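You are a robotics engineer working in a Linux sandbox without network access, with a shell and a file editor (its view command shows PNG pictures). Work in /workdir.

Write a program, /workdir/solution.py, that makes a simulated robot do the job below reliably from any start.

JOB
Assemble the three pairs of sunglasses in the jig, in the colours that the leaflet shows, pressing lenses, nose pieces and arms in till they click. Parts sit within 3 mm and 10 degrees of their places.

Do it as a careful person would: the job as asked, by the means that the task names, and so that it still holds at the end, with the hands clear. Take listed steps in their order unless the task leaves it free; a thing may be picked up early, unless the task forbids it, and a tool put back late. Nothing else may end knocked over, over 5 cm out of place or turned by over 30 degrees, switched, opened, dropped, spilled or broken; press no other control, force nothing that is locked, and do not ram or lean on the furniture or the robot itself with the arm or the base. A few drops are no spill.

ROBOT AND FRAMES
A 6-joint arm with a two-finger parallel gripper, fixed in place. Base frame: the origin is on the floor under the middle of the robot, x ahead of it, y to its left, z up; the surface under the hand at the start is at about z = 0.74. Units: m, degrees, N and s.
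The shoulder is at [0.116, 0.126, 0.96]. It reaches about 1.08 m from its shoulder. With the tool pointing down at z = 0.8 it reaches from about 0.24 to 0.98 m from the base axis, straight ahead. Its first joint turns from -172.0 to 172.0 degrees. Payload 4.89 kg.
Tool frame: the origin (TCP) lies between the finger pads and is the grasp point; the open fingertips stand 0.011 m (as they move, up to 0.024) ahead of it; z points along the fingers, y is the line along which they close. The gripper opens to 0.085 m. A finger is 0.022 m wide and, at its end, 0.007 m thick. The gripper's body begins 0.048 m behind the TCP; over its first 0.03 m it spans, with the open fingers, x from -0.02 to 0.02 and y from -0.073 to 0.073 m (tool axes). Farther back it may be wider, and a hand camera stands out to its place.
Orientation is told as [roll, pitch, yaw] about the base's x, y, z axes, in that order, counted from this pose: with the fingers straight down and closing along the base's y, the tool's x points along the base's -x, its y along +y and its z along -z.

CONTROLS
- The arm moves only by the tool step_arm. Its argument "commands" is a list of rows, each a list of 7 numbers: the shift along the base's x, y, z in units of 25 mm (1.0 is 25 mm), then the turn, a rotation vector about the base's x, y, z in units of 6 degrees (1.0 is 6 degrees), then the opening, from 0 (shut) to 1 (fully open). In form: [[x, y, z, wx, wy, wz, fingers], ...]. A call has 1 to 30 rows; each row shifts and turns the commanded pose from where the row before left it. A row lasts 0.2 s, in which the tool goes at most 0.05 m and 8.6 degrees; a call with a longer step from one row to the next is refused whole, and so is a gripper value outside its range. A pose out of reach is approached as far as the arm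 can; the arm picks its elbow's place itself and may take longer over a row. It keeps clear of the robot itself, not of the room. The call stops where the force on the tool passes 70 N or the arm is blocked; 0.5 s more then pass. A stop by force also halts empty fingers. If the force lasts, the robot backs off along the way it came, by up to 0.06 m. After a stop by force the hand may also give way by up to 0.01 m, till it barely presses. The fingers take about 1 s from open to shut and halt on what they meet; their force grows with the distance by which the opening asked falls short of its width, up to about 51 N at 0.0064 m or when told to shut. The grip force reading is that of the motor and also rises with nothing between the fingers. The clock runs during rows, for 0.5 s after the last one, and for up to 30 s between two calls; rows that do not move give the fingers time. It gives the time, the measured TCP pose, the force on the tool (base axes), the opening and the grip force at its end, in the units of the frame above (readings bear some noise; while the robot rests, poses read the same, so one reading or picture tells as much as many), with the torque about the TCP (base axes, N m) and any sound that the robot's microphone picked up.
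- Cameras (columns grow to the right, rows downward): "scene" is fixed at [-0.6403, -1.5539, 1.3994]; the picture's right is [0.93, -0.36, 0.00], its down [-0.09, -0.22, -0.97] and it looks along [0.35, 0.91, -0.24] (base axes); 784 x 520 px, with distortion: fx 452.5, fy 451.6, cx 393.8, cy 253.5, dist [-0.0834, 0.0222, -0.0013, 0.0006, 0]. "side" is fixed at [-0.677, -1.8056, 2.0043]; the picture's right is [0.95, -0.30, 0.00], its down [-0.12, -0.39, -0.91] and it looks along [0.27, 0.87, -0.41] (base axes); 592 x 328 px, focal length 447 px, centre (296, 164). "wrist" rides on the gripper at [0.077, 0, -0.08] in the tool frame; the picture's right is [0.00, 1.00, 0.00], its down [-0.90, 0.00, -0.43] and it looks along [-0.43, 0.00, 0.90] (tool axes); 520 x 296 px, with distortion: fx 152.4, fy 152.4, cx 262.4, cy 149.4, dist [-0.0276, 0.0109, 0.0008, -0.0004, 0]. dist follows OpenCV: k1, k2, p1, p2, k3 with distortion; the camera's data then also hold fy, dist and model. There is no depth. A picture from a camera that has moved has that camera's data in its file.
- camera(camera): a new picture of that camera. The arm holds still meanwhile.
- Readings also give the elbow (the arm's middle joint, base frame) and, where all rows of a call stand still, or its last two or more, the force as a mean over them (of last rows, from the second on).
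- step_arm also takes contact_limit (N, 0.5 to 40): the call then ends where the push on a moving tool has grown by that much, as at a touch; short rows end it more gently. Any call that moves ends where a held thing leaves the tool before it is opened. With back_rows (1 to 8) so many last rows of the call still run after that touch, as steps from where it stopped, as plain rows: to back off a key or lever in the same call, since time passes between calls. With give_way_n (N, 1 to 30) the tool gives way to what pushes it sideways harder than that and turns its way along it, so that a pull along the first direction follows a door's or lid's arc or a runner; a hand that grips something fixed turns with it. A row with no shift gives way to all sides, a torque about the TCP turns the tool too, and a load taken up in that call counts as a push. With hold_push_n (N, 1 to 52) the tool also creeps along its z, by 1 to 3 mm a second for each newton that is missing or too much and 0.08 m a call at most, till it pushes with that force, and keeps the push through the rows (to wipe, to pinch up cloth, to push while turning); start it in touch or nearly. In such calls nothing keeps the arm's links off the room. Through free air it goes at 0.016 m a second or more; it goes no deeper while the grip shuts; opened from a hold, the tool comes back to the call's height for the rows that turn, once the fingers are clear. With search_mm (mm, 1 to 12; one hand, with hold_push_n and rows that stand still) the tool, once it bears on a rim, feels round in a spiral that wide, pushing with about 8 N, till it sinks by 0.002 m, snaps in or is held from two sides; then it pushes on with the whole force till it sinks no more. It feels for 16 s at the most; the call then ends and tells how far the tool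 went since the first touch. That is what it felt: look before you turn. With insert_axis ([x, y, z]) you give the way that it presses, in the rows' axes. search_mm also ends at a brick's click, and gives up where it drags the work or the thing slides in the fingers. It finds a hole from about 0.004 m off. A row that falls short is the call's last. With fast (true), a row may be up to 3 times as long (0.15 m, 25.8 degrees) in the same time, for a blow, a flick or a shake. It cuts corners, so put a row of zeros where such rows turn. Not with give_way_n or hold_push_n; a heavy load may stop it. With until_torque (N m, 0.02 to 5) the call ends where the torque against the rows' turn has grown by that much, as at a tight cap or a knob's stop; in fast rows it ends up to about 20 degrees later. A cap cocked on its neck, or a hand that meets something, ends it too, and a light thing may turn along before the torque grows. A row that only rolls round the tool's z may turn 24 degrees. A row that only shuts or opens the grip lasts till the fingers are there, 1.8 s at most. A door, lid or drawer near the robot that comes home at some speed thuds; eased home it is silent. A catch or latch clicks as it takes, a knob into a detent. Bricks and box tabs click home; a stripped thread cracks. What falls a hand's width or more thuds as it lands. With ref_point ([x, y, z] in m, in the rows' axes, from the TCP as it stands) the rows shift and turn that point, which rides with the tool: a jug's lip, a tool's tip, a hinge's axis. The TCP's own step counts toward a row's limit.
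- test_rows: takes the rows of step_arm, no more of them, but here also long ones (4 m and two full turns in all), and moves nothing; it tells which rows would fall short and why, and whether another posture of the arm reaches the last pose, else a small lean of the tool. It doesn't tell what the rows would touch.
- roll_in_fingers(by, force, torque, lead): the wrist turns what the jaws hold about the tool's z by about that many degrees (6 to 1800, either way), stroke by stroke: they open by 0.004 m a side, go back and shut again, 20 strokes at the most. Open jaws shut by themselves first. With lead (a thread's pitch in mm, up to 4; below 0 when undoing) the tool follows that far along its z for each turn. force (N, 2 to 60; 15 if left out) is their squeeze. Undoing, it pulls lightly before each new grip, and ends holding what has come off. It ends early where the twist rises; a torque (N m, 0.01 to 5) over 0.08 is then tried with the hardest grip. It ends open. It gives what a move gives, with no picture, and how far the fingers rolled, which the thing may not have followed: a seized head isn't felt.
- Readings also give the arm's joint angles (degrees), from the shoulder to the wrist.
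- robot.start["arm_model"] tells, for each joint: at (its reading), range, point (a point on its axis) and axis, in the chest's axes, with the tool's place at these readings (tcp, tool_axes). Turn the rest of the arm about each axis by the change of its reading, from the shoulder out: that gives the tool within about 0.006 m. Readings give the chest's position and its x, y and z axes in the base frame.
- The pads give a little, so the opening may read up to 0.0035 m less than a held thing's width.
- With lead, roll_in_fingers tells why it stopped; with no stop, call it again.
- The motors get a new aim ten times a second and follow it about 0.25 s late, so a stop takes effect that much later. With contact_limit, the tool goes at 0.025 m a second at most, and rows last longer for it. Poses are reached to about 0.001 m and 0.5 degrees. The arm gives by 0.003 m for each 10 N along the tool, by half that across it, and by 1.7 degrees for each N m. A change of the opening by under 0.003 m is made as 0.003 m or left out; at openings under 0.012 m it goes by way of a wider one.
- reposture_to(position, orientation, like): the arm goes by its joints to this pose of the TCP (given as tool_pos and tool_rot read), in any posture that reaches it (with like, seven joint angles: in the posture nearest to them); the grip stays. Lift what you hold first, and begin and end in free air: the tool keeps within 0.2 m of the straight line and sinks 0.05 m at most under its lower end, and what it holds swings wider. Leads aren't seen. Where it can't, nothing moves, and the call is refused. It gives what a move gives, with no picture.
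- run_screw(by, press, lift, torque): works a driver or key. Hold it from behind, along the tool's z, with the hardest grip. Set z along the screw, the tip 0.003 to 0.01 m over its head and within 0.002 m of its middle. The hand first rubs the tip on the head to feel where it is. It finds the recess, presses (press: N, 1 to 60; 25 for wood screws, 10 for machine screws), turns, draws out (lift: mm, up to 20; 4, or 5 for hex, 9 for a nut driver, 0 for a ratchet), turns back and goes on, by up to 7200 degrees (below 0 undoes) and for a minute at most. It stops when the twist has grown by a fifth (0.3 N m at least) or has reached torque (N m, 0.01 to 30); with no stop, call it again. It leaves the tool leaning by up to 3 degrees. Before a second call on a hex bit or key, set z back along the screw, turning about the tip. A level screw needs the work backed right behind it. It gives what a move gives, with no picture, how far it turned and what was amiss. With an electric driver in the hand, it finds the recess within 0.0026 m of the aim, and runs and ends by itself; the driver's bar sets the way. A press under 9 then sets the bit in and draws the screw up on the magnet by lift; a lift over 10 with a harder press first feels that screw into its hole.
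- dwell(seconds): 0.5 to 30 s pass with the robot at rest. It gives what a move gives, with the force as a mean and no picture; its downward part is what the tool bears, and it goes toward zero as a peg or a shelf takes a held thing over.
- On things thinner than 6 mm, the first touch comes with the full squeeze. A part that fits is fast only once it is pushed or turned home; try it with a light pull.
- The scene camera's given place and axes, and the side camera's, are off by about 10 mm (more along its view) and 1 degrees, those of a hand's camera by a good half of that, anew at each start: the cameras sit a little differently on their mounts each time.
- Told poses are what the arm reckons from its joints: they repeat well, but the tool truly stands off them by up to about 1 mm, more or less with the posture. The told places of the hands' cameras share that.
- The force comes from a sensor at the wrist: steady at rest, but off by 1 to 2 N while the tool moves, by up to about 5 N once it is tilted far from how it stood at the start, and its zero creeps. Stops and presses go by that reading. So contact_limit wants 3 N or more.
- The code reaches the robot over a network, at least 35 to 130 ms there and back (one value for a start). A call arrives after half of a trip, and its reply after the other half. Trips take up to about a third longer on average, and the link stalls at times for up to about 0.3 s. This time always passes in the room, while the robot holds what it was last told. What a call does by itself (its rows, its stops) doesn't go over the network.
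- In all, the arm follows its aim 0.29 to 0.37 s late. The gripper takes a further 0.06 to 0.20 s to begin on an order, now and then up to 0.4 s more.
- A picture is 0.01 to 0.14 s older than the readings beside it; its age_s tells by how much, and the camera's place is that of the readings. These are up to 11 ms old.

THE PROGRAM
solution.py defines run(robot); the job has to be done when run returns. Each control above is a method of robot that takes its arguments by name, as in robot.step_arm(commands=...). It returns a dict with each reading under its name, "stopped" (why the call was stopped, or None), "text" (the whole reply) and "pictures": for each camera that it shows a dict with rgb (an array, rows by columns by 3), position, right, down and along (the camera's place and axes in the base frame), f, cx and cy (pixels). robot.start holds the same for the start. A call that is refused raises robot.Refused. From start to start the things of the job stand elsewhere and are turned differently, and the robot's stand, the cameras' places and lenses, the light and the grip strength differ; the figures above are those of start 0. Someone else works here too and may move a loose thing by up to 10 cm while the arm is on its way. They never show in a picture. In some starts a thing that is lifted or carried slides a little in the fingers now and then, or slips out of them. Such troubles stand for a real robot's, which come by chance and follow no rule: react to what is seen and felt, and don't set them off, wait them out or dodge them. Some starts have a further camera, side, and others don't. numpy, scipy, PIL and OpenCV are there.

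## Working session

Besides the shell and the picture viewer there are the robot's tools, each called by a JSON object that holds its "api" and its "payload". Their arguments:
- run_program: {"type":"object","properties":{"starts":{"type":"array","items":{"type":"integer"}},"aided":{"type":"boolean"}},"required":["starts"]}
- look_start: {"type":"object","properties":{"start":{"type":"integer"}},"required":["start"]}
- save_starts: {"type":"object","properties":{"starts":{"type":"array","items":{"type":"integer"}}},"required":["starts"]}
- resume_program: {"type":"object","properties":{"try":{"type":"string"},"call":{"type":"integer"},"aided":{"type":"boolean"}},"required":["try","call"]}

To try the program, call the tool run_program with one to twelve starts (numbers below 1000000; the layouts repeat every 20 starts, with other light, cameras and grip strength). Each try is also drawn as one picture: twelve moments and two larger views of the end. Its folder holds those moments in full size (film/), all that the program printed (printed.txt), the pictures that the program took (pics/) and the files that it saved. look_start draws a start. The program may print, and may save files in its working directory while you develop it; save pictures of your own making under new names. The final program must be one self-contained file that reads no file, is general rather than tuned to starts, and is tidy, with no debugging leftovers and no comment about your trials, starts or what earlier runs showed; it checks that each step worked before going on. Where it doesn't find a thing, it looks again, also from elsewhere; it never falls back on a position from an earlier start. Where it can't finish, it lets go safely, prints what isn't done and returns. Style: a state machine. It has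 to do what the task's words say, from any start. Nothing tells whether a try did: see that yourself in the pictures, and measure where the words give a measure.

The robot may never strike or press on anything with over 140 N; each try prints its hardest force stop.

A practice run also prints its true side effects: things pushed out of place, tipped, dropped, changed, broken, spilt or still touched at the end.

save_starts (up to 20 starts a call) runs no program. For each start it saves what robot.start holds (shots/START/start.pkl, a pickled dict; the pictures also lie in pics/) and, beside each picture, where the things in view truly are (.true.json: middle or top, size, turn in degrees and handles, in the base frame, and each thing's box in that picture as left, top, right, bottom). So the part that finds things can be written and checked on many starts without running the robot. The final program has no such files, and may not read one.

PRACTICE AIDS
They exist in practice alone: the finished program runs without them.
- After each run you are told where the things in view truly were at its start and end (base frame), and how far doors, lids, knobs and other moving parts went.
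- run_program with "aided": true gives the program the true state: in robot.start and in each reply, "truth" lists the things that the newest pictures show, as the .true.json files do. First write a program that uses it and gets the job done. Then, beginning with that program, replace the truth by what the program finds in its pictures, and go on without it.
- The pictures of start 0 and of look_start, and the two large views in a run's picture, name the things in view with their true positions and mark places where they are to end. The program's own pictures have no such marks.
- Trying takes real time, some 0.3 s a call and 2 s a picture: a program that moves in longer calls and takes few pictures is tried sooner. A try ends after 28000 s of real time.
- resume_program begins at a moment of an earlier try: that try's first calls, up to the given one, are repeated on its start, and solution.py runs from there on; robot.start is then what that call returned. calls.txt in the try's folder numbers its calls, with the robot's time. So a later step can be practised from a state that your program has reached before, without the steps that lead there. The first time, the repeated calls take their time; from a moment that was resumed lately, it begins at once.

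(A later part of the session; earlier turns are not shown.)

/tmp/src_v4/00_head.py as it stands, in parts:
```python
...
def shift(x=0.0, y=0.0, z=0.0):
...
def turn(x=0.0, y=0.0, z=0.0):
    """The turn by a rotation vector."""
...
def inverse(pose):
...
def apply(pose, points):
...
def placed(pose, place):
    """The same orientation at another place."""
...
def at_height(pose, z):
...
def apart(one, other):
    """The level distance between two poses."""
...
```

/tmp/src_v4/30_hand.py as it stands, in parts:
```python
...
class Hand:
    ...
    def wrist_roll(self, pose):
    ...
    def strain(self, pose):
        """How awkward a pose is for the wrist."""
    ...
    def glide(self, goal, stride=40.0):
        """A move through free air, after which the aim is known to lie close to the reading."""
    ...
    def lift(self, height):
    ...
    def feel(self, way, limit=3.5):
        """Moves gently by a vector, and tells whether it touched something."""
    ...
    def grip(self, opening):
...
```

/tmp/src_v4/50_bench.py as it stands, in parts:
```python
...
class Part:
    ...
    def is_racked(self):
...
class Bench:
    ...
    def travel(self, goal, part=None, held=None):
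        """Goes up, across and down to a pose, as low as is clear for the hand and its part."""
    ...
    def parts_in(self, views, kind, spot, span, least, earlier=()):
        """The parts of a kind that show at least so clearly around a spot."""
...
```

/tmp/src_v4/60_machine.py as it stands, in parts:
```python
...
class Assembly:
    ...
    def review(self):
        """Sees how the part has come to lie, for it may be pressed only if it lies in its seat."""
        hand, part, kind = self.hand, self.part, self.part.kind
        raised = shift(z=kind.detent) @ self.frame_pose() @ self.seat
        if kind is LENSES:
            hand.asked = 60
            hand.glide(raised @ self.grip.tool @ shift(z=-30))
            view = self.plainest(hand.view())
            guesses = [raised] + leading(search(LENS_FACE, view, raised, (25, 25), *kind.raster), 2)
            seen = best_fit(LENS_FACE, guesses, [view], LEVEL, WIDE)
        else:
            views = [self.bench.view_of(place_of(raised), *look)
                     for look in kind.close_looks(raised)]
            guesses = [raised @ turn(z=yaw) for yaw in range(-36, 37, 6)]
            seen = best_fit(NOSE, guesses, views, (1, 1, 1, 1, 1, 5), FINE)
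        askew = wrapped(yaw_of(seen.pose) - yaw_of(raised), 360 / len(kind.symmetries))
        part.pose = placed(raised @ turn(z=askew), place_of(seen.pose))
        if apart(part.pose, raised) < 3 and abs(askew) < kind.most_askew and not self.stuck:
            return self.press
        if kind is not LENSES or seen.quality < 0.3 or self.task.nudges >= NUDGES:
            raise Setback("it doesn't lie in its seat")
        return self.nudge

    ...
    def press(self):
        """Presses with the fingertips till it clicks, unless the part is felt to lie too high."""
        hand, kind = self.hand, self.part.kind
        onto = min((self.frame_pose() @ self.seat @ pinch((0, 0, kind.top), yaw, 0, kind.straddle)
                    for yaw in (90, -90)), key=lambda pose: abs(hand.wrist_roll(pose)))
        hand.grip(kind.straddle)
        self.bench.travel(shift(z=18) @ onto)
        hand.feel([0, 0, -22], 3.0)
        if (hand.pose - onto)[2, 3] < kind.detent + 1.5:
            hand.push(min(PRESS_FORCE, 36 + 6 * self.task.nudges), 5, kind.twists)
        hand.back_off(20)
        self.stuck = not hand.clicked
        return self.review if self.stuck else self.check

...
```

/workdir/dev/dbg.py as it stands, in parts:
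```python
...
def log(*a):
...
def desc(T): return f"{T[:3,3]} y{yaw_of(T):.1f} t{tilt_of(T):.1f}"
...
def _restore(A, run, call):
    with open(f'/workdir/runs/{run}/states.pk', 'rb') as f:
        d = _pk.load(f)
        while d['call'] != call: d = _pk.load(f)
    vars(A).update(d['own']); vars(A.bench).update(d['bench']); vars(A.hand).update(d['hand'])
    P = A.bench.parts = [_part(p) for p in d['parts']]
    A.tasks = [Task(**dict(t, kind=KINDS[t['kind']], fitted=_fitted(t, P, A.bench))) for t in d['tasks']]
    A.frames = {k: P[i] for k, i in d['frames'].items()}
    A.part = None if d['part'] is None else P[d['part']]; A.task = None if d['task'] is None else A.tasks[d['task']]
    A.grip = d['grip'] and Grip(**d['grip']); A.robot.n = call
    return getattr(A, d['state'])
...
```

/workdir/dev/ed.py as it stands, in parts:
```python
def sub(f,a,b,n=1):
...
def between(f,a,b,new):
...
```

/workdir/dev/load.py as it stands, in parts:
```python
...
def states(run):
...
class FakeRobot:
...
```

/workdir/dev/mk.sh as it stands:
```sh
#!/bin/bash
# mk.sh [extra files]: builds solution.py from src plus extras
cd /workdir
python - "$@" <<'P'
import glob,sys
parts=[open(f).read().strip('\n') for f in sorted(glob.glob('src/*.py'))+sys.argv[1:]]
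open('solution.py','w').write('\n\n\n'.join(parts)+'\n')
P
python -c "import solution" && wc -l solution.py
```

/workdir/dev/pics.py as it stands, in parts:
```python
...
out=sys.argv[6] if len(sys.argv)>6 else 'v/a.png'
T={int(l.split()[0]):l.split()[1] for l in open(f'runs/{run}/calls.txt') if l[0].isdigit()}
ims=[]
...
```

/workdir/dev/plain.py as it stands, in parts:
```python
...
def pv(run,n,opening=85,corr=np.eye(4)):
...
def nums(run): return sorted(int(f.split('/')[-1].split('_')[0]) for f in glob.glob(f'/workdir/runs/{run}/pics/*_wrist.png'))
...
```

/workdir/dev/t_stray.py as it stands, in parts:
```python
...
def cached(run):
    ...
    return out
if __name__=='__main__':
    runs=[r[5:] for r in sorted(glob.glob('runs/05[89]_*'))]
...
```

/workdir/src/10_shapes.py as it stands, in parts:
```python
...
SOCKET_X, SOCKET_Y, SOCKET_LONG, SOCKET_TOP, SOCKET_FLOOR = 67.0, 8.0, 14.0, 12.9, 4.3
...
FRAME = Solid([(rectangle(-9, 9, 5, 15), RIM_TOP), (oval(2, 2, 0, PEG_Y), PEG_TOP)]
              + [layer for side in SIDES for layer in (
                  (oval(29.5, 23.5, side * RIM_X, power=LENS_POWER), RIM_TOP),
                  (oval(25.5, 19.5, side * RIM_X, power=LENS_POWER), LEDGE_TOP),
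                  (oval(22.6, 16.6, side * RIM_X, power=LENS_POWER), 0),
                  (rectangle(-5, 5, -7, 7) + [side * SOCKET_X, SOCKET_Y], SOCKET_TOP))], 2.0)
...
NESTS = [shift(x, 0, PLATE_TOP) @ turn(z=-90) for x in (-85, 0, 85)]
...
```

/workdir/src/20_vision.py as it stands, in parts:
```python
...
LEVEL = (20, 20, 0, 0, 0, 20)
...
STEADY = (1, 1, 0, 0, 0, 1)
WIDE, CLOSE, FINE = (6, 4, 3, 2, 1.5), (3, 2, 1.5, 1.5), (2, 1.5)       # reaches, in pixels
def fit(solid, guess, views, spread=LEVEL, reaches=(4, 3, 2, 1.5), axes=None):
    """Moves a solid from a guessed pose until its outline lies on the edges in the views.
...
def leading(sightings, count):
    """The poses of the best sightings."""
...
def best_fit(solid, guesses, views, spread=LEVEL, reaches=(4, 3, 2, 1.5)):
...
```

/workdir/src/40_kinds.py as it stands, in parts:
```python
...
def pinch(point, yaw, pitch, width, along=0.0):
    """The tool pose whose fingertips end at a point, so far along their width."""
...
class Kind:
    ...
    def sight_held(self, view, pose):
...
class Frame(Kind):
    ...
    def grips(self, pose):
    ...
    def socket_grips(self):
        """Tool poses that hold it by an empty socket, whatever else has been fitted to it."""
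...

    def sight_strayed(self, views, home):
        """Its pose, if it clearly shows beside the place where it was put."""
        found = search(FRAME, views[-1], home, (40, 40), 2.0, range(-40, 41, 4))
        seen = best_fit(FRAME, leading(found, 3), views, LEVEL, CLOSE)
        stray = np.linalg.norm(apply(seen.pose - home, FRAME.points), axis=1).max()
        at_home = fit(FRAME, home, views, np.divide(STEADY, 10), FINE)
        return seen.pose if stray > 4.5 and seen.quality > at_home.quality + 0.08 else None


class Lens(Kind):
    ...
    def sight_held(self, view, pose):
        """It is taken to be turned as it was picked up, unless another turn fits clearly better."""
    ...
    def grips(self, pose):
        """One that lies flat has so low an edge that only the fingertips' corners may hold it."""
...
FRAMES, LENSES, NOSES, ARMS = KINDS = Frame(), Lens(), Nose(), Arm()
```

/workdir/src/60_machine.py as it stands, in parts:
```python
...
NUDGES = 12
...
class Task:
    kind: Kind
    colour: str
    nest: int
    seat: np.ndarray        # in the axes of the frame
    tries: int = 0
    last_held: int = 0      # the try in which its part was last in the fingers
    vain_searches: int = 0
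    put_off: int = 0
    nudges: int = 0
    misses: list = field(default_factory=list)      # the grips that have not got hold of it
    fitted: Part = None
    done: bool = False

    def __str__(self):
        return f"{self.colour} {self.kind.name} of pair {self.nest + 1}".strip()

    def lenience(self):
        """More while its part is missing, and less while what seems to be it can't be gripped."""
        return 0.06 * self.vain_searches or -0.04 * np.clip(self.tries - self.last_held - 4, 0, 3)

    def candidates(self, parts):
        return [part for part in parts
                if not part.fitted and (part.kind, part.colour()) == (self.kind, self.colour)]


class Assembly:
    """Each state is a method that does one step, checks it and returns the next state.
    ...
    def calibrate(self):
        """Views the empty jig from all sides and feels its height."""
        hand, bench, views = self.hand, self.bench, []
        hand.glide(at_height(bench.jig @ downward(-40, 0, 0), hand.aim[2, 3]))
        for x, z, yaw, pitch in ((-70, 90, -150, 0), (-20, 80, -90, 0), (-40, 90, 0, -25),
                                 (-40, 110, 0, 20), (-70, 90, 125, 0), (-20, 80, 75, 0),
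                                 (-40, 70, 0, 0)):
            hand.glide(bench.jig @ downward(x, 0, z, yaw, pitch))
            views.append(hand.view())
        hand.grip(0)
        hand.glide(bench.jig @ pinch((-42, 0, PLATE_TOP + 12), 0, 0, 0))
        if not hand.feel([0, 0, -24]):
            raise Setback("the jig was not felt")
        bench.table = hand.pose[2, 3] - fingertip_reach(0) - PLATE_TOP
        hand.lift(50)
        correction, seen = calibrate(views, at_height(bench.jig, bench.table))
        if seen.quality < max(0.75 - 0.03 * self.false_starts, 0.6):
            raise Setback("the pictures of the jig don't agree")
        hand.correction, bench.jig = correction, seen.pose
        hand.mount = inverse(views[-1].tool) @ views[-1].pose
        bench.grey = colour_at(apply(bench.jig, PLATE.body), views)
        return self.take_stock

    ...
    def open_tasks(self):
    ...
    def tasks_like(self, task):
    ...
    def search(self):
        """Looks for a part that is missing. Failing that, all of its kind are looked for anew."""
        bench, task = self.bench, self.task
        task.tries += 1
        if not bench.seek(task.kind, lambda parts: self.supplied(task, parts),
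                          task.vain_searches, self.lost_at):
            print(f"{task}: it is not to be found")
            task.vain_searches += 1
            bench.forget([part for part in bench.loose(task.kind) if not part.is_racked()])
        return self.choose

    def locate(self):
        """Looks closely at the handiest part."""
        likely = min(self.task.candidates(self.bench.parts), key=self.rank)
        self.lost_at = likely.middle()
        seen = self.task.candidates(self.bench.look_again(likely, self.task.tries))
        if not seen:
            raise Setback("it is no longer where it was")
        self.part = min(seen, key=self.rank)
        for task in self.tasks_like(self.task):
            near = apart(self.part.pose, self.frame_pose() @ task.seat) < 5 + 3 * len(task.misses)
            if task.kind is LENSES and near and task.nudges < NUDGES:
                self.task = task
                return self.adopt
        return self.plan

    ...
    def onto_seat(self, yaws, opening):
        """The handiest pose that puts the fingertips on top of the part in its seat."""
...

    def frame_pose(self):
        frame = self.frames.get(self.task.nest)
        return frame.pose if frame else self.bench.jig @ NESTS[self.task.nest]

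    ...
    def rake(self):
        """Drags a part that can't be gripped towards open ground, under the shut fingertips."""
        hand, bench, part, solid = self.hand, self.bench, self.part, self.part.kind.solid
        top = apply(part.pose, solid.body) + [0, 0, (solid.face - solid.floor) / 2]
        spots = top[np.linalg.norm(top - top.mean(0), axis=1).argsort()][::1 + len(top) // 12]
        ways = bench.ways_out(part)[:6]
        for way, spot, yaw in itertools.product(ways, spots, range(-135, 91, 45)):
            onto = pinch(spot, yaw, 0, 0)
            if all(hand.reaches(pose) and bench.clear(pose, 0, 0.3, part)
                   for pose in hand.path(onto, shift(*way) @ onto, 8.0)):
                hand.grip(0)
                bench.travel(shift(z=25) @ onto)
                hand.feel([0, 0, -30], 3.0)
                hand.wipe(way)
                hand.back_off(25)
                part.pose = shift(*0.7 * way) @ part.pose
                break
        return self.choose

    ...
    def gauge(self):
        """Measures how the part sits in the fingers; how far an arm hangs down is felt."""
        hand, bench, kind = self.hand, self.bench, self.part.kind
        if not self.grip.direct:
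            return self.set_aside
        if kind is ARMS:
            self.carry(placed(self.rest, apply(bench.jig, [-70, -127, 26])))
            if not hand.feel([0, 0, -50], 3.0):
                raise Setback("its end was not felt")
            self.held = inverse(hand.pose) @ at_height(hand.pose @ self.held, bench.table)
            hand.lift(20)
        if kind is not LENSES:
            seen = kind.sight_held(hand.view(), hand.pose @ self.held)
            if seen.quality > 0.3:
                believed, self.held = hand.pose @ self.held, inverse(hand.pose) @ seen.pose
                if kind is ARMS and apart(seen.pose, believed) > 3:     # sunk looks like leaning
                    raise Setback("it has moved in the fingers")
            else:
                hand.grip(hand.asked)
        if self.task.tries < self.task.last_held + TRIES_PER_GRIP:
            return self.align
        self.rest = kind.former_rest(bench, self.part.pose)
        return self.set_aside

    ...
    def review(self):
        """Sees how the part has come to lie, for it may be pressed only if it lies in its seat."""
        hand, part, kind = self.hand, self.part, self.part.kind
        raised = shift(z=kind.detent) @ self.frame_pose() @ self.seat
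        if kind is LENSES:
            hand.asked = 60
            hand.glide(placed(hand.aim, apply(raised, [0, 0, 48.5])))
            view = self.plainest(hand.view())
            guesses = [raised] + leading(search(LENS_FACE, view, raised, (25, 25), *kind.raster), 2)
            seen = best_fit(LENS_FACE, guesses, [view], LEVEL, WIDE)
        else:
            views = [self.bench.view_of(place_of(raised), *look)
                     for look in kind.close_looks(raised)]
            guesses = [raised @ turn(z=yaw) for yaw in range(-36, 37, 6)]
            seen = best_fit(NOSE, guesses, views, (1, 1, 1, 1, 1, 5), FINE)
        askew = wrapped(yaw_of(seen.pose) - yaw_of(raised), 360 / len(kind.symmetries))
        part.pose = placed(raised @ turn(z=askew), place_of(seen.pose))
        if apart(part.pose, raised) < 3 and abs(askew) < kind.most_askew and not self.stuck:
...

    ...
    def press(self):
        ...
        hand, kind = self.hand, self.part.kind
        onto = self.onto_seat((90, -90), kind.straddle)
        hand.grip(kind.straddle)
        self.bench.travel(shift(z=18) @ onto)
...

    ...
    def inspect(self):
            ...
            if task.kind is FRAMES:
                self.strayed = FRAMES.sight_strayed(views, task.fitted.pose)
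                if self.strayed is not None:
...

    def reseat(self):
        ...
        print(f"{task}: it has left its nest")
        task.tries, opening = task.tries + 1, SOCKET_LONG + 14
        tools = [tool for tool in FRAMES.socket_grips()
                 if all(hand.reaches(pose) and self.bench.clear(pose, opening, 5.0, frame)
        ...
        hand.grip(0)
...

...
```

```bash
cd /workdir && export OMP_NUM_THREADS=1 OPENBLAS_NUM_THREADS=1 PYTHONPATH=$PYTHONPATH:dev:. && python - <<'P'
from ed import *
between(60,"        self.part = min(seen, key=self.rank)\n","    def frame_pose(self):",'''        self.part, misses = min(seen, key=self.rank), len(self.task.misses)
        for task in self.tasks_like(self.task):
            near = apart(self.part.pose, self.frame_pose() @ task.seat) < 5 + 3 * misses
            if task.kind is LENSES and near and task.nudges < NUDGES:
                self.task = task
                return self.adopt
        elusive = misses >= 3 * (self.task.rakes + 1) and not self.part.is_racked()
        return self.rake if elusive else self.plan

    def adopt(self):
        """A lens that has fallen into its rim can't be gripped, and is treated as if set there."""
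        hand, goal = self.hand, self.frame_pose() @ self.task.seat
        self.task.nudges += 1
        self.seat, self.stuck, hand.clicked = self.task.seat, False, False
        self.grip = min(LENSES.grips(goal),
                        key=lambda grip: grip.cost + hand.strain(goal @ grip.tool))
        self.bench.travel(shift(z=LENSES.lift) @ goal @ self.grip.tool)
        return self.review

''')
sub(60,"hand.glide(placed(hand.aim, apply(raised, [0, 0, 48.5])))","hand.glide(raised @ self.grip.tool @ shift(z=-30))")
sub(60,'''        onto = self.onto_seat((90, -90), kind.straddle)
''','''        onto = min((self.frame_pose() @ self.seat @ pinch((0, 0, kind.top), yaw, 0, kind.straddle)
                    for yaw in (90, -90)), key=lambda pose: abs(hand.wrist_roll(pose)))
''')
sub(60,"    nudges: int = 0\n","    rakes: int = 0\n    nudges: int = 0\n")
sub(60,'''        hand, bench, part, solid = self.hand, self.bench, self.part, self.part.kind.solid
''','''        hand, bench, part, solid = self.hand, self.bench, self.part, self.part.kind.solid
        self.task.rakes += 1
''')
sub(60,"hand.feel([0, 0, -50], 3.0)","hand.feel([0, 0, -58], 3.0)")
sub(60,"FRAMES.sight_strayed(views, task.fitted.pose)","FRAMES.sight_strayed(views, bench.jig @ NESTS[task.nest])")
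sub(60,'''        task.tries, opening = task.tries + 1, SOCKET_LONG + 14
''','''        task.tries += 1
        frame.pose, opening = self.bench.jig @ NESTS[task.nest], SOCKET_LONG + 14
''')
sub(40,'''    def sight_strayed(self, views, home):
        """Its pose, if it clearly shows beside the place where it was put."""
        found = search(FRAME, views[-1], home, (40, 40), 2.0, range(-40, 41, 4))
        seen = best_fit(FRAME, leading(found, 3), views, LEVEL, CLOSE)
        stray = np.linalg.norm(apply(seen.pose - home, FRAME.points), axis=1).max()
        at_home = fit(FRAME, home, views, np.divide(STEADY, 10), FINE)
        return seen.pose if stray > 4.5 and seen.quality > at_home.quality + 0.08 else None
''','''    def sight_strayed(self, views, nest):
        """Its pose, if it clearly shows beside its nest rather than in it."""
        found = search(FRAME, views[-1], nest, (40, 40), 2.0, range(-40, 41, 4))
        seen = best_fit(FRAME, leading(found, 3), views, LEVEL, CLOSE)
        stray = np.linalg.norm(apply(seen.pose - nest, FRAME.points), axis=1).max()
        nested = fit(FRAME, nest, views, np.divide(STEADY, 10), FINE)
        return seen.pose if stray > 4.5 and seen.quality > nested.quality + 0.08 else None
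''')
P
diff /tmp/src_v4/60_machine.py src/60_machine.py | head -150
cat > dev/mkstate.py <<'P'
from plain import *
from t_stray import cached
def call_of(run,pic):
    cams=[int(l.split()[0]) for l in open(f'runs/{run}/calls.txt') if 'camera' in l]
    return cams[nums(run)[1:].index(pic)]
COL=[('white','blue'),('red','brown'),('black','green')]
def build(run,done):
    corr,b=cached(run); A=Assembly(FakeRobot(int(run.split('start')[1]))); vars(A.bench).update(b); A.hand.correction=corr; A.hand.mount=MOUNT@corr
    for kind,nest in itertools.product(KINDS,reversed(range(3))):
        colour=next((n for n in COL[nest] if n in kind.palette),'')
        for k,seat in enumerate(kind.seats):
            t=Task(kind,colour,nest,seat); A.tasks.append(t)
            if done(kind,nest,k):
                t.done=True; t.fitted=Part(kind,np.array(kind.palette.get(colour,(1,1,1))),A.bench.jig@NESTS[nest]@seat,1.0,True); A.bench.parts.append(t.fitted)
                if kind is FRAMES: A.frames[nest]=t.fitted
    return A
def dump(A,run,pic,state,asked):
    b,h=A.bench,A.hand; h.aim=pv(run,pic).tool; h.asked=asked
    ix=lambda l,x: None if x is None or x not in l else l.index(x)
    d=dict(call=call_of(run,pic),state=state,bench={k:v for k,v in vars(b).items() if k not in('hand','parts')},
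      hand={k:getattr(h,k) for k in ('aim','asked','mount','correction','clicked')},
      parts=[dict(vars(p),kind=KINDS.index(p.kind)) for p in b.parts],tasks=[dict(vars(t),kind=KINDS.index(t.kind),fitted=None) for t in A.tasks],
      frames={k:ix(b.parts,p) for k,p in A.frames.items()},part=ix(b.parts,A.part),task=ix(A.tasks,A.task),grip=A.grip and vars(A.grip),
      own={k:v for k,v in vars(A).items() if v is None or isinstance(v,(np.ndarray,int,float,bool,np.generic))})
    with open(f'runs/{run}/states.pk','ab') as f: pickle.dump(d,f)
    print(run,pic,'->',d['call'])
if __name__=='__main__':
    run='059_start218'; A=build(run,lambda kind,nest,k: kind is not ARMS or k==0); b=A.bench; corr=A.hand.correction
    parts=sorted(b.parts_in([pv(run,n,85,corr) for n in (843,846)],ARMS,apply(b.rack,[0,0,80]),130,0.6),key=lambda p:p.pose[0,3]); b.parts+=parts
    A.part=parts[0]; A.task=[t for t in A.open_tasks() if t.colour=='red'][0]; A.grip=next(ARMS.grips(A.part.pose)); A.seat=A.task.seat; A.rest=A.frame_pose()@A.seat
    v=pv(run,859,3.9,corr); bel=at_height(v.tool@inverse(A.grip.tool),759.8); seen=ARMS.sight_held(v,bel); print('surprise',apart(seen.pose,bel),seen.quality)
    A.held=inverse(pv(run,862).tool)@shift(z=18)@A.rest
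    dump(A,run,862,'set_in',0)
    A.task.tries=1; A.held=inverse(pv(run,983).tool)@shift(z=18)@A.rest; dump(A,run,983,'set_in',0)
    run='059_start777007'; A=build(run,lambda kind,nest,k: kind is FRAMES or (kind is LENSES and k==0 and nest<2))
    A.task=[t for t in A.open_tasks() if t.colour=='green'][0]; A.task.tries=2; A.lost_at=apply(A.frame_pose()@A.task.seat,[0,0,-13.6]); dump(A,run,602,'inspect',85)
P
python dev/mkstate.py
```

```text
22a23
>     rakes: int = 0
48c49,50
<     Any Setback:    recover -> gauge, put_back or choose
---
>     Fallen home:    locate -> adopt -> review
>     Any Setback:    recover -> gauge or put_back, or inspect -> (reseat -> inspect) -> choose
57c59
<         self.stuck = False
---
>         self.stuck, self.strayed = False, None
141a144,147
>     def tasks_like(self, task):
>         return [other for other in self.open_tasks()
>                 if (other.kind, other.colour) == (task.kind, task.colour)]
> 
144,146c150
<         like = [other for other in self.open_tasks()
<                 if (other.kind, other.colour) == (task.kind, task.colour)]
<         return len(task.candidates(parts)) >= len(like)
---
>         return len(task.candidates(parts)) >= len(self.tasks_like(task))
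157a162
>             self.task = None
183,184c188,205
<         self.part = min(seen, key=self.rank)
<         return self.plan
---
>         self.part, misses = min(seen, key=self.rank), len(self.task.misses)
>         for task in self.tasks_like(self.task):
>             near = apart(self.part.pose, self.frame_pose() @ task.seat) < 5 + 3 * misses
>             if task.kind is LENSES and near and task.nudges < NUDGES:
>                 self.task = task
>                 return self.adopt
>         elusive = misses >= 3 * (self.task.rakes + 1) and not self.part.is_racked()
>         return self.rake if elusive else self.plan
> 
>     def adopt(self):
>         """A lens that has fallen into its rim can't be gripped, and is treated as if set there."""
>         hand, goal = self.hand, self.frame_pose() @ self.task.seat
>         self.task.nudges += 1
>         self.seat, self.stuck, hand.clicked = self.task.seat, False, False
>         self.grip = min(LENSES.grips(goal),
>                         key=lambda grip: grip.cost + hand.strain(goal @ grip.tool))
>         self.bench.travel(shift(z=LENSES.lift) @ goal @ self.grip.tool)
>         return self.review
228a250
>         self.task.rakes += 1
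290,291c312,313
<             self.carry(placed(self.rest, apply(bench.jig, [-70, -127, 18])))
<             if not hand.feel([0, 0, -50], 3.0):
---
>             self.carry(placed(self.rest, apply(bench.jig, [-70, -127, 26])))
>             if not hand.feel([0, 0, -58], 3.0):
298c320,322
<                 self.held = inverse(hand.pose) @ seen.pose
---
>                 believed, self.held = hand.pose @ self.held, inverse(hand.pose) @ seen.pose
>                 if kind is ARMS and apart(seen.pose, believed) > 3:     # sunk looks like leaning
>                     raise Setback("it has moved in the fingers")
325c349
<         return self.choose
---
>         return self.inspect if self.grip.direct else self.choose
382a407,408
>             if kind is ARMS and miss[2] > SOCKET_TOP - SOCKET_FLOOR + 1:
>                 raise Setback("it has slid down in the fingers")
493c519
<         return self.choose
---
>         return self.inspect if self.task.tries < TRIES else self.choose
504,505c530,533
<         """Looks the finished pairs over, and goes back for any part that is not in its place."""
<         self.task, bench = None, self.bench
---
>         """Looks for frames that have left their nests, and in the end for any part that has."""
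>         bench, open_tasks = self.bench, self.open_tasks()
>         if any(task.kind is FRAMES for task in open_tasks):
>             return self.choose
507c535,540
<         for task in self.tasks:
---
>         for task in [task for task in self.tasks if task.done]:
>             if task.kind is FRAMES:
>                 self.strayed = FRAMES.sight_strayed(views, bench.jig @ NESTS[task.nest])
>                 if self.strayed is not None:
>                     self.task = task
>                     return self.reseat
509c542
<             if task.done and all(seen.quality < 0.3 for seen in fits):
---
>             if not open_tasks and all(seen.quality < 0.3 for seen in fits):
512a546,572
> 
>     def reseat(self):
>         """Lifts a frame that has been pushed out of its nest, and sets it back in."""
>         hand, task, frame = self.hand, self.task, self.task.fitted
>         print(f"{task}: it has left its nest")
>         task.tries += 1
>         frame.pose, opening = self.bench.jig @ NESTS[task.nest], SOCKET_LONG + 14
>         tools = [tool for tool in FRAMES.socket_grips()
>                  if all(hand.reaches(pose) and self.bench.clear(pose, opening, 5.0, frame)
>                         for pose in (shift(z=z) @ end @ tool
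>                                      for end in (self.strayed, frame.pose) for z in (10, 40, 70)))]
>         if not tools or task.tries >= TRIES:
>             task.done, task.tries = False, TRIES
>             return self.choose
>         tool = min(tools, key=lambda tool: hand.strain(frame.pose @ tool))
>         hand.asked = opening
>         self.bench.travel(shift(z=20) @ self.strayed @ tool)
>         hand.feel([0, 0, -19])
>         hand.grip(0)
>         if not hand.holds(SOCKET_LONG):
>             raise Setback("the fingers missed it")
>         hand.lift(8)
>         hand.glide(at_height(frame.pose @ tool, hand.aim[2, 3]), 5.0)
>         hand.feel([0, 0, -16])
>         hand.grip(opening)
>         hand.lift(30)
>         return self.inspect
surprise 7.081751211560757 0.9448248842526702
059_start218 862 -> 803
059_start218 983 -> 923
059_start777007 602 -> 550
```

```bash
cd /workdir && export OMP_NUM_THREADS=1 OPENBLAS_NUM_THREADS=1 PYTHONPATH=$PYTHONPATH:dev:. && cat > dev/x6.py <<'P'
RESUME = ('059_start218', 923)
_MOVES = [(0, 0, 9, 0), (2, 7, -6, 10), (1, 0, -14, 0)]
_inspect = Assembly.inspect
def inspect(self):
    state = _inspect(self)
    log('   truth', [(t['name'], t['centre'], t['yaw'], t['tilt']) for t in self.hand.truth or [] if 'frame' in t['name']], self.strayed is not None and desc(self.strayed))
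    if state == self.choose and _MOVES:
        nest, x, y, yaw = _MOVES.pop(0); hand = self.hand; home = self.bench.jig @ NESTS[nest]
        tool = min([t for t in FRAMES.socket_grips() if t[0, 3] > 0], key=lambda t: hand.strain(home @ t))
        hand.asked = 28; self.bench.travel(shift(z=20) @ home @ tool); hand.feel([0, 0, -19]); hand.grip(0); hand.lift(8)
        hand.glide(at_height(home @ shift(x, y) @ turn(z=yaw) @ tool, hand.aim[2, 3]), 5.0); hand.feel([0, 0, -16]); hand.grip(28); hand.lift(150)
        return self.inspect
    return state
Assembly.inspect = inspect
P
dev/mk.sh dev/dbg.py dev/x6.py
```

```text
2322 solution.py
```

{"api": "resume_program", "payload": {"try": "059_start218", "call": 923, "aided": true}}

```text
start 218: the program ran to its end; ended at 1873 s after 298 calls; force stops 2, the hardest at 70 N; side effects: none; picture: runs/060_start218/film.png
truly, at the start (base frame, m): black frame middle [0.617, 0.235, 0.747], turned -77.0 degrees; red frame middle [0.474, 0.212, 0.747], turned -35.0 degrees; white frame middle [0.745, 0.114, 0.747], turned -172.0 degrees; green lens middle [0.515, -0.223, 0.763], turned -90.0 degrees; green lens middle [0.6, -0.288, 0.763], turned -90.0 degrees; brown lens middle [0.511, -0.291, 0.763], turned -85.0 degrees; brown lens middle [0.685, -0.223, 0.763], turned -90.0 degrees; blue lens middle [0.574, -0.21, 0.757], turned -97.0 degrees; blue lens middle [0.685, -0.288, 0.763], turned -90.0 degrees; nose piece middle [0.469, -0.008, 0.745], turned 4.0 degrees; nose piece middle [0.655, 0.392, 0.745], turned 72.0 degrees; black arm middle [0.66, -0.411, 0.814], turned 0.0 degrees; black arm middle [0.54, -0.411, 0.814], turned 0.0 degrees; red arm middle [0.5, -0.411, 0.814],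 turned 0.0 degrees; red arm middle [0.62, -0.411, 0.814], turned 0.0 degrees; white arm middle [0.58, -0.411, 0.814], turned 0.0 degrees
truly, at the end (base frame, m): black frame middle [0.69, -0.021, 0.757], turned -89.0 degrees; red frame middle [0.605, -0.021, 0.757], turned -90.0 degrees; white frame middle [0.52, -0.021, 0.757], turned -90.0 degrees; green lens middle [0.689, 0.013, 0.754], turned -90.0 degrees; green lens middle [0.69, -0.055, 0.754], turned -88.0 degrees; brown lens middle [0.605, 0.013, 0.754], turned -88.0 degrees; brown lens middle [0.605, -0.055, 0.754], turned -89.0 degrees; blue lens middle [0.52, -0.055, 0.754], turned -90.0 degrees; blue lens middle [0.52, 0.013, 0.754], turned -91.0 degrees; nose piece middle [0.523, -0.021, 0.76], turned -90.0 degrees; nose piece middle [0.608, -0.021, 0.76], turned -90.0 degrees; nose piece middle [0.693, -0.021, 0.76], turned -89.0 degrees; black arm middle [0.69, -0.088, 0.823], turned -89.0 degrees; black arm middle [0.689, 0.046, 0.823], turned -88.0 degrees; red arm middle [0.605, 0.046, 0.823], turned -90.0 degrees; red arm middle [0.605, -0.088, 0.823], turned -90.0 degrees
1376s set_in red arm of pair 2: it didn't click
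1388s set_aside red arm of pair 2: a move was stopped: stopped in row 6: the held thing left the tool; th
red frame of pair 2: it has left its nest
white frame of pair 1: it has left its nest
black frame of pair 3: it has left its nest
red frame of pair 2: it has left its nest
All three pairs are assembled.
```

```bash
cd /workdir && cut -c1-260 $(ls -d runs/060*)/log.txt | head -130
```

```text
[1359s c923] set_in red arm of pair 2
   feel True [613.2 -87.4 893.2] y1.2 t1.7 [ 0.3 -0.5  1.2] miss [ 0.6 -0.5  0.5]
   push (5, 12) None [612.7 -87.  892.9] y1.2 t1.7 peak [ 0.1 -0.9  7.4] miss [ 0.4 -0.3  0.2] 
   push (34, 6) None [613.5 -87.1 892.8] y1.2 t1.7 peak [-0.2 -0.3 35.2] miss [ 1.2 -0.2  0.1] 
   SETBACK it didn't click
[1376s c939] recover red arm of pair 2
[1377s c940] gauge red arm of pair 2
   feel True [ 535.3 -146.8  877.6] y1.2 t1.7 [ 0.6  0.1 -0.1] miss [-77.3 -59.9 -15.1]
   fit sight_held arm #0 q0.94 [ 536.  -145.9  760.4] y-89.9 t0.4 d[-0.   1.5  0. ] r[0.3 0.  0. ] | true-est [ 1.5  0.4 -0.7] y-88.0 t0
   fit sight_held arm #0 q0.98 [ 537.  -145.8  760.4] y-89.9 t0.8 d[1. 0. 0.] r[ 0.  -0.5 -0. ] | true-est [ 1.1  0.4 -0.6] y-88.0 t0
[1385s c946] set_aside red arm of pair 2
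   !! stopped in row 6: the held thing left the tool; the commanded pose is now the measured one [ 566.1 -240.   925.2] y34.2 t1.6 [0.2 0.  0. ] 0.0
   SETBACK a move was stopped: stopped in row 6: the held thing left the tool; the commanded pose is now the measured one
[1388s c948] recover red arm of pair 2
[1390s c950] inspect red arm of pair 2
   truth [('black frame', [0.689, -0.02, 0.757], -90.0, 0), ('red frame', [0.601, -0.019, 0.759], -97.0, 4), ('white frame', [0.52, -0.02, 0.757], -90.0, 0)] [602.  -19.7 750. ] y-96.1 t0.0
[1397s c955] reseat red frame of pair 2
   feel True [603.3 -87.2 782.2] y-96.2 t0.1 [0.9 0.2 0.9] miss [-10.1   0.2   4. ]
   grip 0.0 -> 14.4 44.8N [603.2 -87.3 782.6] y-96.1 t0.2 [ 0.5 -0.7  1.7]
   feel True [613.3 -87.3 781. ] y-90.0 t0.1 [ 0.8 -0.5 -0.4] miss [-0.1  0.   2.8]
[1415s c964] inspect red frame of pair 2
   truth [('black frame', [0.689, -0.02, 0.757], -90.0, 0), ('red frame', [0.605, -0.02, 0.757], -89.0, 0), ('white frame', [0.52, -0.02, 0.757], -90.0, 0)] False
   feel False [528.4 -86.7 780.6] y-90.1 t0.2 [ 0.7 -0.2  0.2] miss [-85.    0.7   2.4]
   grip 0.0 -> 14.1 44.6N [528.4 -86.7 780.7] y-90.1 t0.2 [ 0.8 -0.1  0.3]
   feel True [537.7 -86.6 784.8] y-90.1 t0.1 [1.  0.2 0. ] miss [-75.7   0.8   6.6]
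[1441s c978] inspect red frame of pair 2
   truth [('black frame', [0.689, -0.02, 0.757], -90.0, 0), ('red frame', [0.605, -0.02, 0.757], -89.0, 0), ('white frame', [0.529, -0.02, 0.759], -89.0, 6)] [529.4 -20.8 750. ] y-89.0 t0.0
[1451s c985] reseat white frame of pair 1
   feel False [538.7 -86.5 780.4] y-88.8 t0.1 [ 1.  -0.7  0.6] miss [10.3  0.8  2.2]
   grip 0.0 -> 14.8 44.9N [538.8 -87.  781.5] y-88.7 t0.2 [ 1.  -1.9  2.6]
   feel True [528.9 -87.  780.8] y-90.1 t0.2 [ 1.  -0.7  0.1] miss [0.5 0.2 2.6]
[1468s c994] inspect white frame of pair 1
   truth [('black frame', [0.689, -0.02, 0.757], -90.0, 0), ('red frame', [0.605, -0.02, 0.757], -89.0, 0), ('white frame', [0.52, -0.021, 0.757], -90.0, 0)] False
   feel False [699.  -86.7 780.4] y-89.8 t0.4 [ 1.  -0.6 -0.2] miss [170.7   0.6   2.2]
   grip 0.0 -> 14.1 44.8N [698.9 -86.6 780.4] y-89.8 t0.4 [ 1.2 -0.9  0. ]
   feel True [704.6 -91.9 784.6] y-80.1 t0.3 [0.5 0.8 0.4] miss [176.3  -4.5   6.4]
[1494s c1008] inspect white frame of pair 1
   truth [('black frame', [0.685, -0.028, 0.761], -84.0, 9), ('red frame', [0.605, -0.02, 0.757], -89.0, 0), ('white frame', [0.52, -0.021, 0.757], -90.0, 0)] [688.8 -28.8 750. ] y-83.2 t0.0
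[1502s c1013] reseat black frame of pair 3
   feel True [705.3 -94.4 783.2] y-82.9 t0.2 [ 0.6 -1.1  0.4] miss [ 6.9 -6.9  5. ]
   grip 0.0 -> 14.1 44.8N [705.4 -94.4 783.8] y-82.9 t0.2 [ 0.1 -0.9  1.6]
   feel True [699.1 -87.4 779.9] y-90.0 t0.2 [1.7 0.5 0.2] miss [0.7 0.1 1.7]
[1520s c1022] inspect black frame of pair 3
   truth [('black frame', [0.69, -0.021, 0.757], -89.0, 0), ('red frame', [0.605, -0.02, 0.757], -89.0, 0), ('white frame', [0.52, -0.021, 0.757], -90.0, 0)] False
   feel False [614.  -86.8 780.3] y-89.9 t0.2 [ 1.  -0.6 -0.4] miss [-84.4   0.7   2.1]
   grip 0.0 -> 14.1 44.6N [614.  -86.7 780.4] y-89.9 t0.2 [ 0.8 -0.8 -0.5]
   feel True [599.7 -87.1 782.1] y-90.0 t0.2 [ 1.1 -1.1  0.1] miss [-98.7   0.4   3.9]
[1547s c1036] inspect black frame of pair 3
   truth [('black frame', [0.69, -0.021, 0.757], -89.0, 0), ('red frame', [0.591, -0.02, 0.758], -90.0, 3), ('white frame', [0.52, -0.021, 0.757], -90.0, 0)] [591.6 -20.6 750. ] y-90.0 t0.0
[1554s c1041] reseat red frame of pair 2
   feel False [599.3 -87.6 780.6] y-89.8 t0.1 [ 1.  -0.7  1.2] miss [-14.1  -0.2   2.4]
   grip 0.0 -> 14.1 45.0N [599.3 -87.8 780.8] y-89.8 t0.2 [ 0.4 -0.8  2.9]
   feel True [613.1 -86.7 780.7] y-89.8 t0.1 [ 0.6 -0.7  0.2] miss [-0.3  0.7  2.5]
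[1572s c1050] inspect red frame of pair 2
   truth [('black frame', [0.69, -0.021, 0.757], -89.0, 0), ('red frame', [0.605, -0.02, 0.757], -90.0, 0), ('white frame', [0.52, -0.021, 0.757], -90.0, 0)] False
[1580s c1055] choose red frame of pair 2
[1580s c1055] search red arm of pair 2
   look #18 arm [ 566.1 -240.   740. ] 130 
      red [11.1  4.   4.1] q0.82 [ 550.  -221.5  750. ] y165.4 t0.0 | true-est [0.4 0.5 0. ] y90.0 t90
   look #21 arm [ 524.7 -285.5  750. ] 24 
      red [7.  1.9 2. ] q0.70 [ 550.3 -220.8  750. ] y165.4 t0.0 | true-est [ 0.1 -0.2  0. ] y90.0 t90
   cpu 10
[1602s c1070] choose red arm of pair 2
[1602s c1070] locate red arm of pair 2
   look #24 arm [ 525.  -284.8  750. ] 24 
      red [7.  1.9 2. ] q0.75 [ 550.5 -220.8  750. ] y165.2 t0.0 | true-est [ 0.  -0.3  0. ] y90.0 t90
[1619s c1079] plan red arm of pair 2
   grip [-0.  48.  23.1] y-90.0 t0.0 9.927868852459017 23.927868852459017 2.0 False True take [ 538.3 -267.2  773.1] y75.2 t0.0
[1619s c1079] pick red arm of pair 2
   fit pick arm #25 q0.91 [ 550.5 -220.8  750. ] y-104.8 t90.0 d[ 0.  -0.1  0. ] r[ 0.  0. -0.] | true-est [ 0.  -0.3  0. ] y90.0 t90
   feel True [ 537.8 -267.4  772.5] y75.4 t0.3 [ 1.2 -0.4  0.2] miss [ -75.7 -180.1   -5.7]
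   grip 0.0 -> 10.4 44.8N [ 537.8 -267.4  772.8] y75.4 t0.3 [ 0.9 -0.6  0.6]
[1640s c1086] gauge red arm of pair 2
[1640s c1086] set_aside red arm of pair 2
   feel True [ 575.6 -224.6  786.8] y0.1 t0.3 [ 1.4 -0.7  0.1] miss [  10.5 -137.3    9.8]
[1653s c1091] choose red arm of pair 2
[1653s c1091] locate red arm of pair 2
   look #28 arm [ 555.5 -215.9  764. ] 24 
      red [7.  1.9 2. ] q0.81 [ 626.  -224.4  764. ] y90.0 t0.0 | true-est [-0.7  0.   0. ] y3.0 t90
[1663s c1100] plan red arm of pair 2
   grip [ 0.  83.1 12.1] y90.0 t45.0 9 22 0.0 False False take [ 543.  -224.4  776.1] y-180.0 t45.0
[1663s c1100] pick red arm of pair 2
   fit pick arm #29 q0.87 [ 625.6 -224.5  764. ] y-179.8 t90.0 d[-0.4 -0.1  0. ] r[0.  0.  0.2] | true-est [-0.3  0.3  0. ] y3.0 t90
   feel False [ 542.4 -225.7  775.7] y-179.9 t45.0 [ 3.9  0.5 -2.8] miss [ -54.1 -138.3    4.5]
   grip 0.0 -> 9.2 44.8N [ 542.4 -225.7  775.7] y-179.9 t45.0 [ 4.2  0.6 -2.4]
[1685s c1107] gauge red arm of pair 2
[1685s c1107] set_aside red arm of pair 2
   fit sight_held arm #30 q0.83 [ 619.1 -401.7  786.6] y-0.2 t0.4 d[0.  0.6 0. ] r[ 0.5 -0.   0. ] | true-est [-1.1  0.6 -0.8] y0.0 t1
   fit sight_held arm #30 q0.85 [ 619.4 -401.7  786.6] y-0.2 t0.5 d[ 0.3 -0.  -0. ] r[-0.  -0.3  0. ] | true-est [-1.1  0.6 -0.8] y0.0 t1
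   feel True [ 606.9 -400.5  863.4] y-0.1 t44.7 [ 4.2  0.7 -1.7] miss [   4.7 -313.3   25.8]
   !! stopped in row 5: it sank and bears again, or is held from two sides; the commanded pose i [ 607.9 -400.6  829.1] y0.0 t45.4 [ 4.  -0.2 -1.7] 9.2
[1707s c1118] choose red arm of pair 2
[1707s c1118] locate red arm of pair 2
   look #32 arm [ 619.8 -410.3  813.2] 24 
      red [6.7 3.4 2.6] q0.83 [ 619.1 -401.3  745. ] y-135.4 t88.3 | true-est [-0.1  0.7  1. ] y0.0 t3
[1716s c1124] plan red arm of pair 2
   grip [  2. 119.   0.] y116.6 t90.0 4.0 17 0.0 True False take [ 622.6 -406.8  863.9] y89.9 t2.4
[1716s c1124] pick red arm of pair 2
   feel False [ 623.7 -407.4  862.9] y89.9 t2.3 [ 0.8 -0.2 -0.1] miss [   9.6 -319.3   84.7]
   grip 0.0 -> 4.1 40.8N [ 623.5 -407.4  862.9] y90.0 t2.4 [-0.3 -0.1 -0.2]
[1735s c1131] gauge red arm of pair 2
   feel True [ 534.7 -148.4  857.1] y0.2 t0.1 [ 0.7  0.3 -0.3] miss [-76.3 -60.9 -15.3]
   fit sight_held arm #33 q0.92 [ 535.7 -147.9  760.1] y-89.9 t0.2 d[ 0.  -0.1  0. ] r[-0.1 -0.   0. ] | true-est [ 0.5 -0.1 -0.4] y-90.0 t0
   fit sight_held arm #33 q0.97 [ 536.6 -147.9  760.1] y-89.9 t0.4 d[1. 0. 0.] r[ 0.  -0.6 -0. ] | true-est [ 0.2 -0.1 -0.4] y-90.0 t0
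[1744s c1136] align red arm of pair 2
   fit align frame #34 q0.61 [605.5 -20.1 750. ] y-90.4 t0.0 d[0.  0.2 0. ] r[ 0.   0.  -0.4] | true-est [-0.5  0.1  0.5] y-90.0 t0
[1746s c1139] set_in red arm of pair 2
   feel True [611.8 -87.9 873.4] y-0.3 t0.5 [ 1.3 -0.2  0.5] miss [ 1.3 -0.8  2. ]
   push (5, 12) None [611.6 -87.9 873.4] y-0.3 t0.4 peak [1.5 0.  6.2] miss [ 1.3 -0.8  2. ] 
   !! heard: snap [611.7 -88.  872.3] y-0.3 t0.6 [-0.5  0.1  6.9] 4.1000000000000005
   push (54.0, 6) None [611.6 -87.9 872.3] y-0.3 t0.5 peak [-0.5  0.1  6.9] miss [ 1.1 -0.8  0.9] 
[1761s c1151] check red arm of pair 2
[1761s c1151] choose red arm of pair 2
[1761s c1151] locate black arm of pair 3
   look #36 arm [ 660.2 -411.6  813. ] 24 
      black [2.2 2.7 2. ] q0.78 [ 659.8 -401.4  745. ] y-173.9 t89.8 | true-est [0. 1. 1.] y0.0 t2
[1767s c1156] plan black arm of pair 3
   grip [  2. 119.   0.] y116.6 t90.0 4.0 17 0.0 True False take [ 660.2 -407.3  863.9] y89.8 t1.9
[1767s c1156] pick black arm of pair 3
   feel False [ 660.7 -406.5  863. ] y90.1 t1.6 [ 1.3 -0.6 -0.1] miss [ -37.7 -318.4   84.8]
   grip 0.0 -> 4.1 40.8N [ 660.7 -406.5  863.1] y90.1 t1.6 [ 1.1 -0.6  0.1]
[1787s c1163] gauge black arm of pair 3
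   feel True [ 534.8 -146.9  857.2] y0.3 t0.5 [ 0.8  0.2 -0.4] miss [-162.4  -59.9  -15.3]
   fit sight_held arm #37 q0.94 [ 535.8 -147.7  760.2] y-90.0 t0.6 d[ 0.  -0.8  0. ] r[-0.4 -0.   0. ] | true-est [ 0.6 -0.  -0.5] y-90.0 t1
   fit sight_held arm #37 q0.99 [ 536.6 -147.7  760.2] y-90.0 t0.8 d[0.9 0.  0. ] r[ 0.  -0.5  0. ] | true-est [ 0.3 -0.  -0.4] y-90.0 t1
[1796s c1168] align black arm of pair 3
   fit align frame #38 q0.79 [689.7 -20.7 750. ] y-89.5 t0.0 d[-0.7 -0.3  0. ] r[0.  0.  0.6] | true-est [ 0.3 -0.3  0.5] y-89.0 t0
[1799s c1171] set_in black arm of pair 3
   feel True [697.3 -87.6 873.5] y0.9 t0.9 [ 0.4  0.  -0.2] miss [-0.   0.3  2. ]
   push (5, 12) None [697.8 -87.8 873.5] y0.9 t0.8 peak [-0.1 -0.1  6.3] miss [0.7 0.1 2. ] 
```

```bash
cd /workdir && ls && ls src dev && wc -l src/*.py && awk 'length>100' src/*.py | head && cat dev/mk.sh && cat dev/x5.py && ls tries 2>/dev/null | tail -30
```

```text
dev
lay.py
pics
runs
set
shots
solution.py
src
start0
v
dev:
brief.py
build_set.py
cal.pkl
cal0.py
cal1.py
cal_set.py
clean_v1.py
corr.pkl
crop.py
dataset.py
dbg.py
drop.py
e1.py
ed.py
ends.py
ev.py
evshow.py
fix.pkl
gl.py
hues.py
label.py
lay.py
leaf_margin.py
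leaf_set.py
load.py
looks.py
mk.sh
mkstate.py
mont.py
mounts.pkl
nb.sh
ov.py
parts.py
pickset.py
pics.py
plain.py
q.py
rack1.py
rack2.py
rack3.py
rack_set.py
rect.py
refine.py
reg.py
seg.sh
show.py
slips.py
t.py
t1.py
t2.py
t3.py
t4.py
t5.py
t6.py
t7.py
t8.py
t9.py
t_stray.py
white.py
why.py
x1.py
x2.py
x3.py
x4.py
x5.py
x6.py
x7.py
xlib.py

src:
00_head.py
10_shapes.py
20_vision.py
25_fixtures.py
27_leaflet.py
30_hand.py
40_kinds.py
50_bench.py
60_machine.py
   101 src/00_head.py
   230 src/10_shapes.py
   314 src/20_vision.py
    65 src/25_fixtures.py
    37 src/27_leaflet.py
   173 src/30_hand.py
   409 src/40_kinds.py
   259 src/50_bench.py
   584 src/60_machine.py
  2172 total
#!/bin/bash
# mk.sh [extra files]: builds solution.py from src plus extras
cd /workdir
python - "$@" <<'P'
import glob,sys
parts=[open(f).read().strip('\n') for f in sorted(glob.glob('src/*.py'))+sys.argv[1:]]
open('solution.py','w').write('\n\n\n'.join(parts)+'\n')
P
python -c "import solution" && wc -l solution.py
RESUME = ('056_start138', 912)
```

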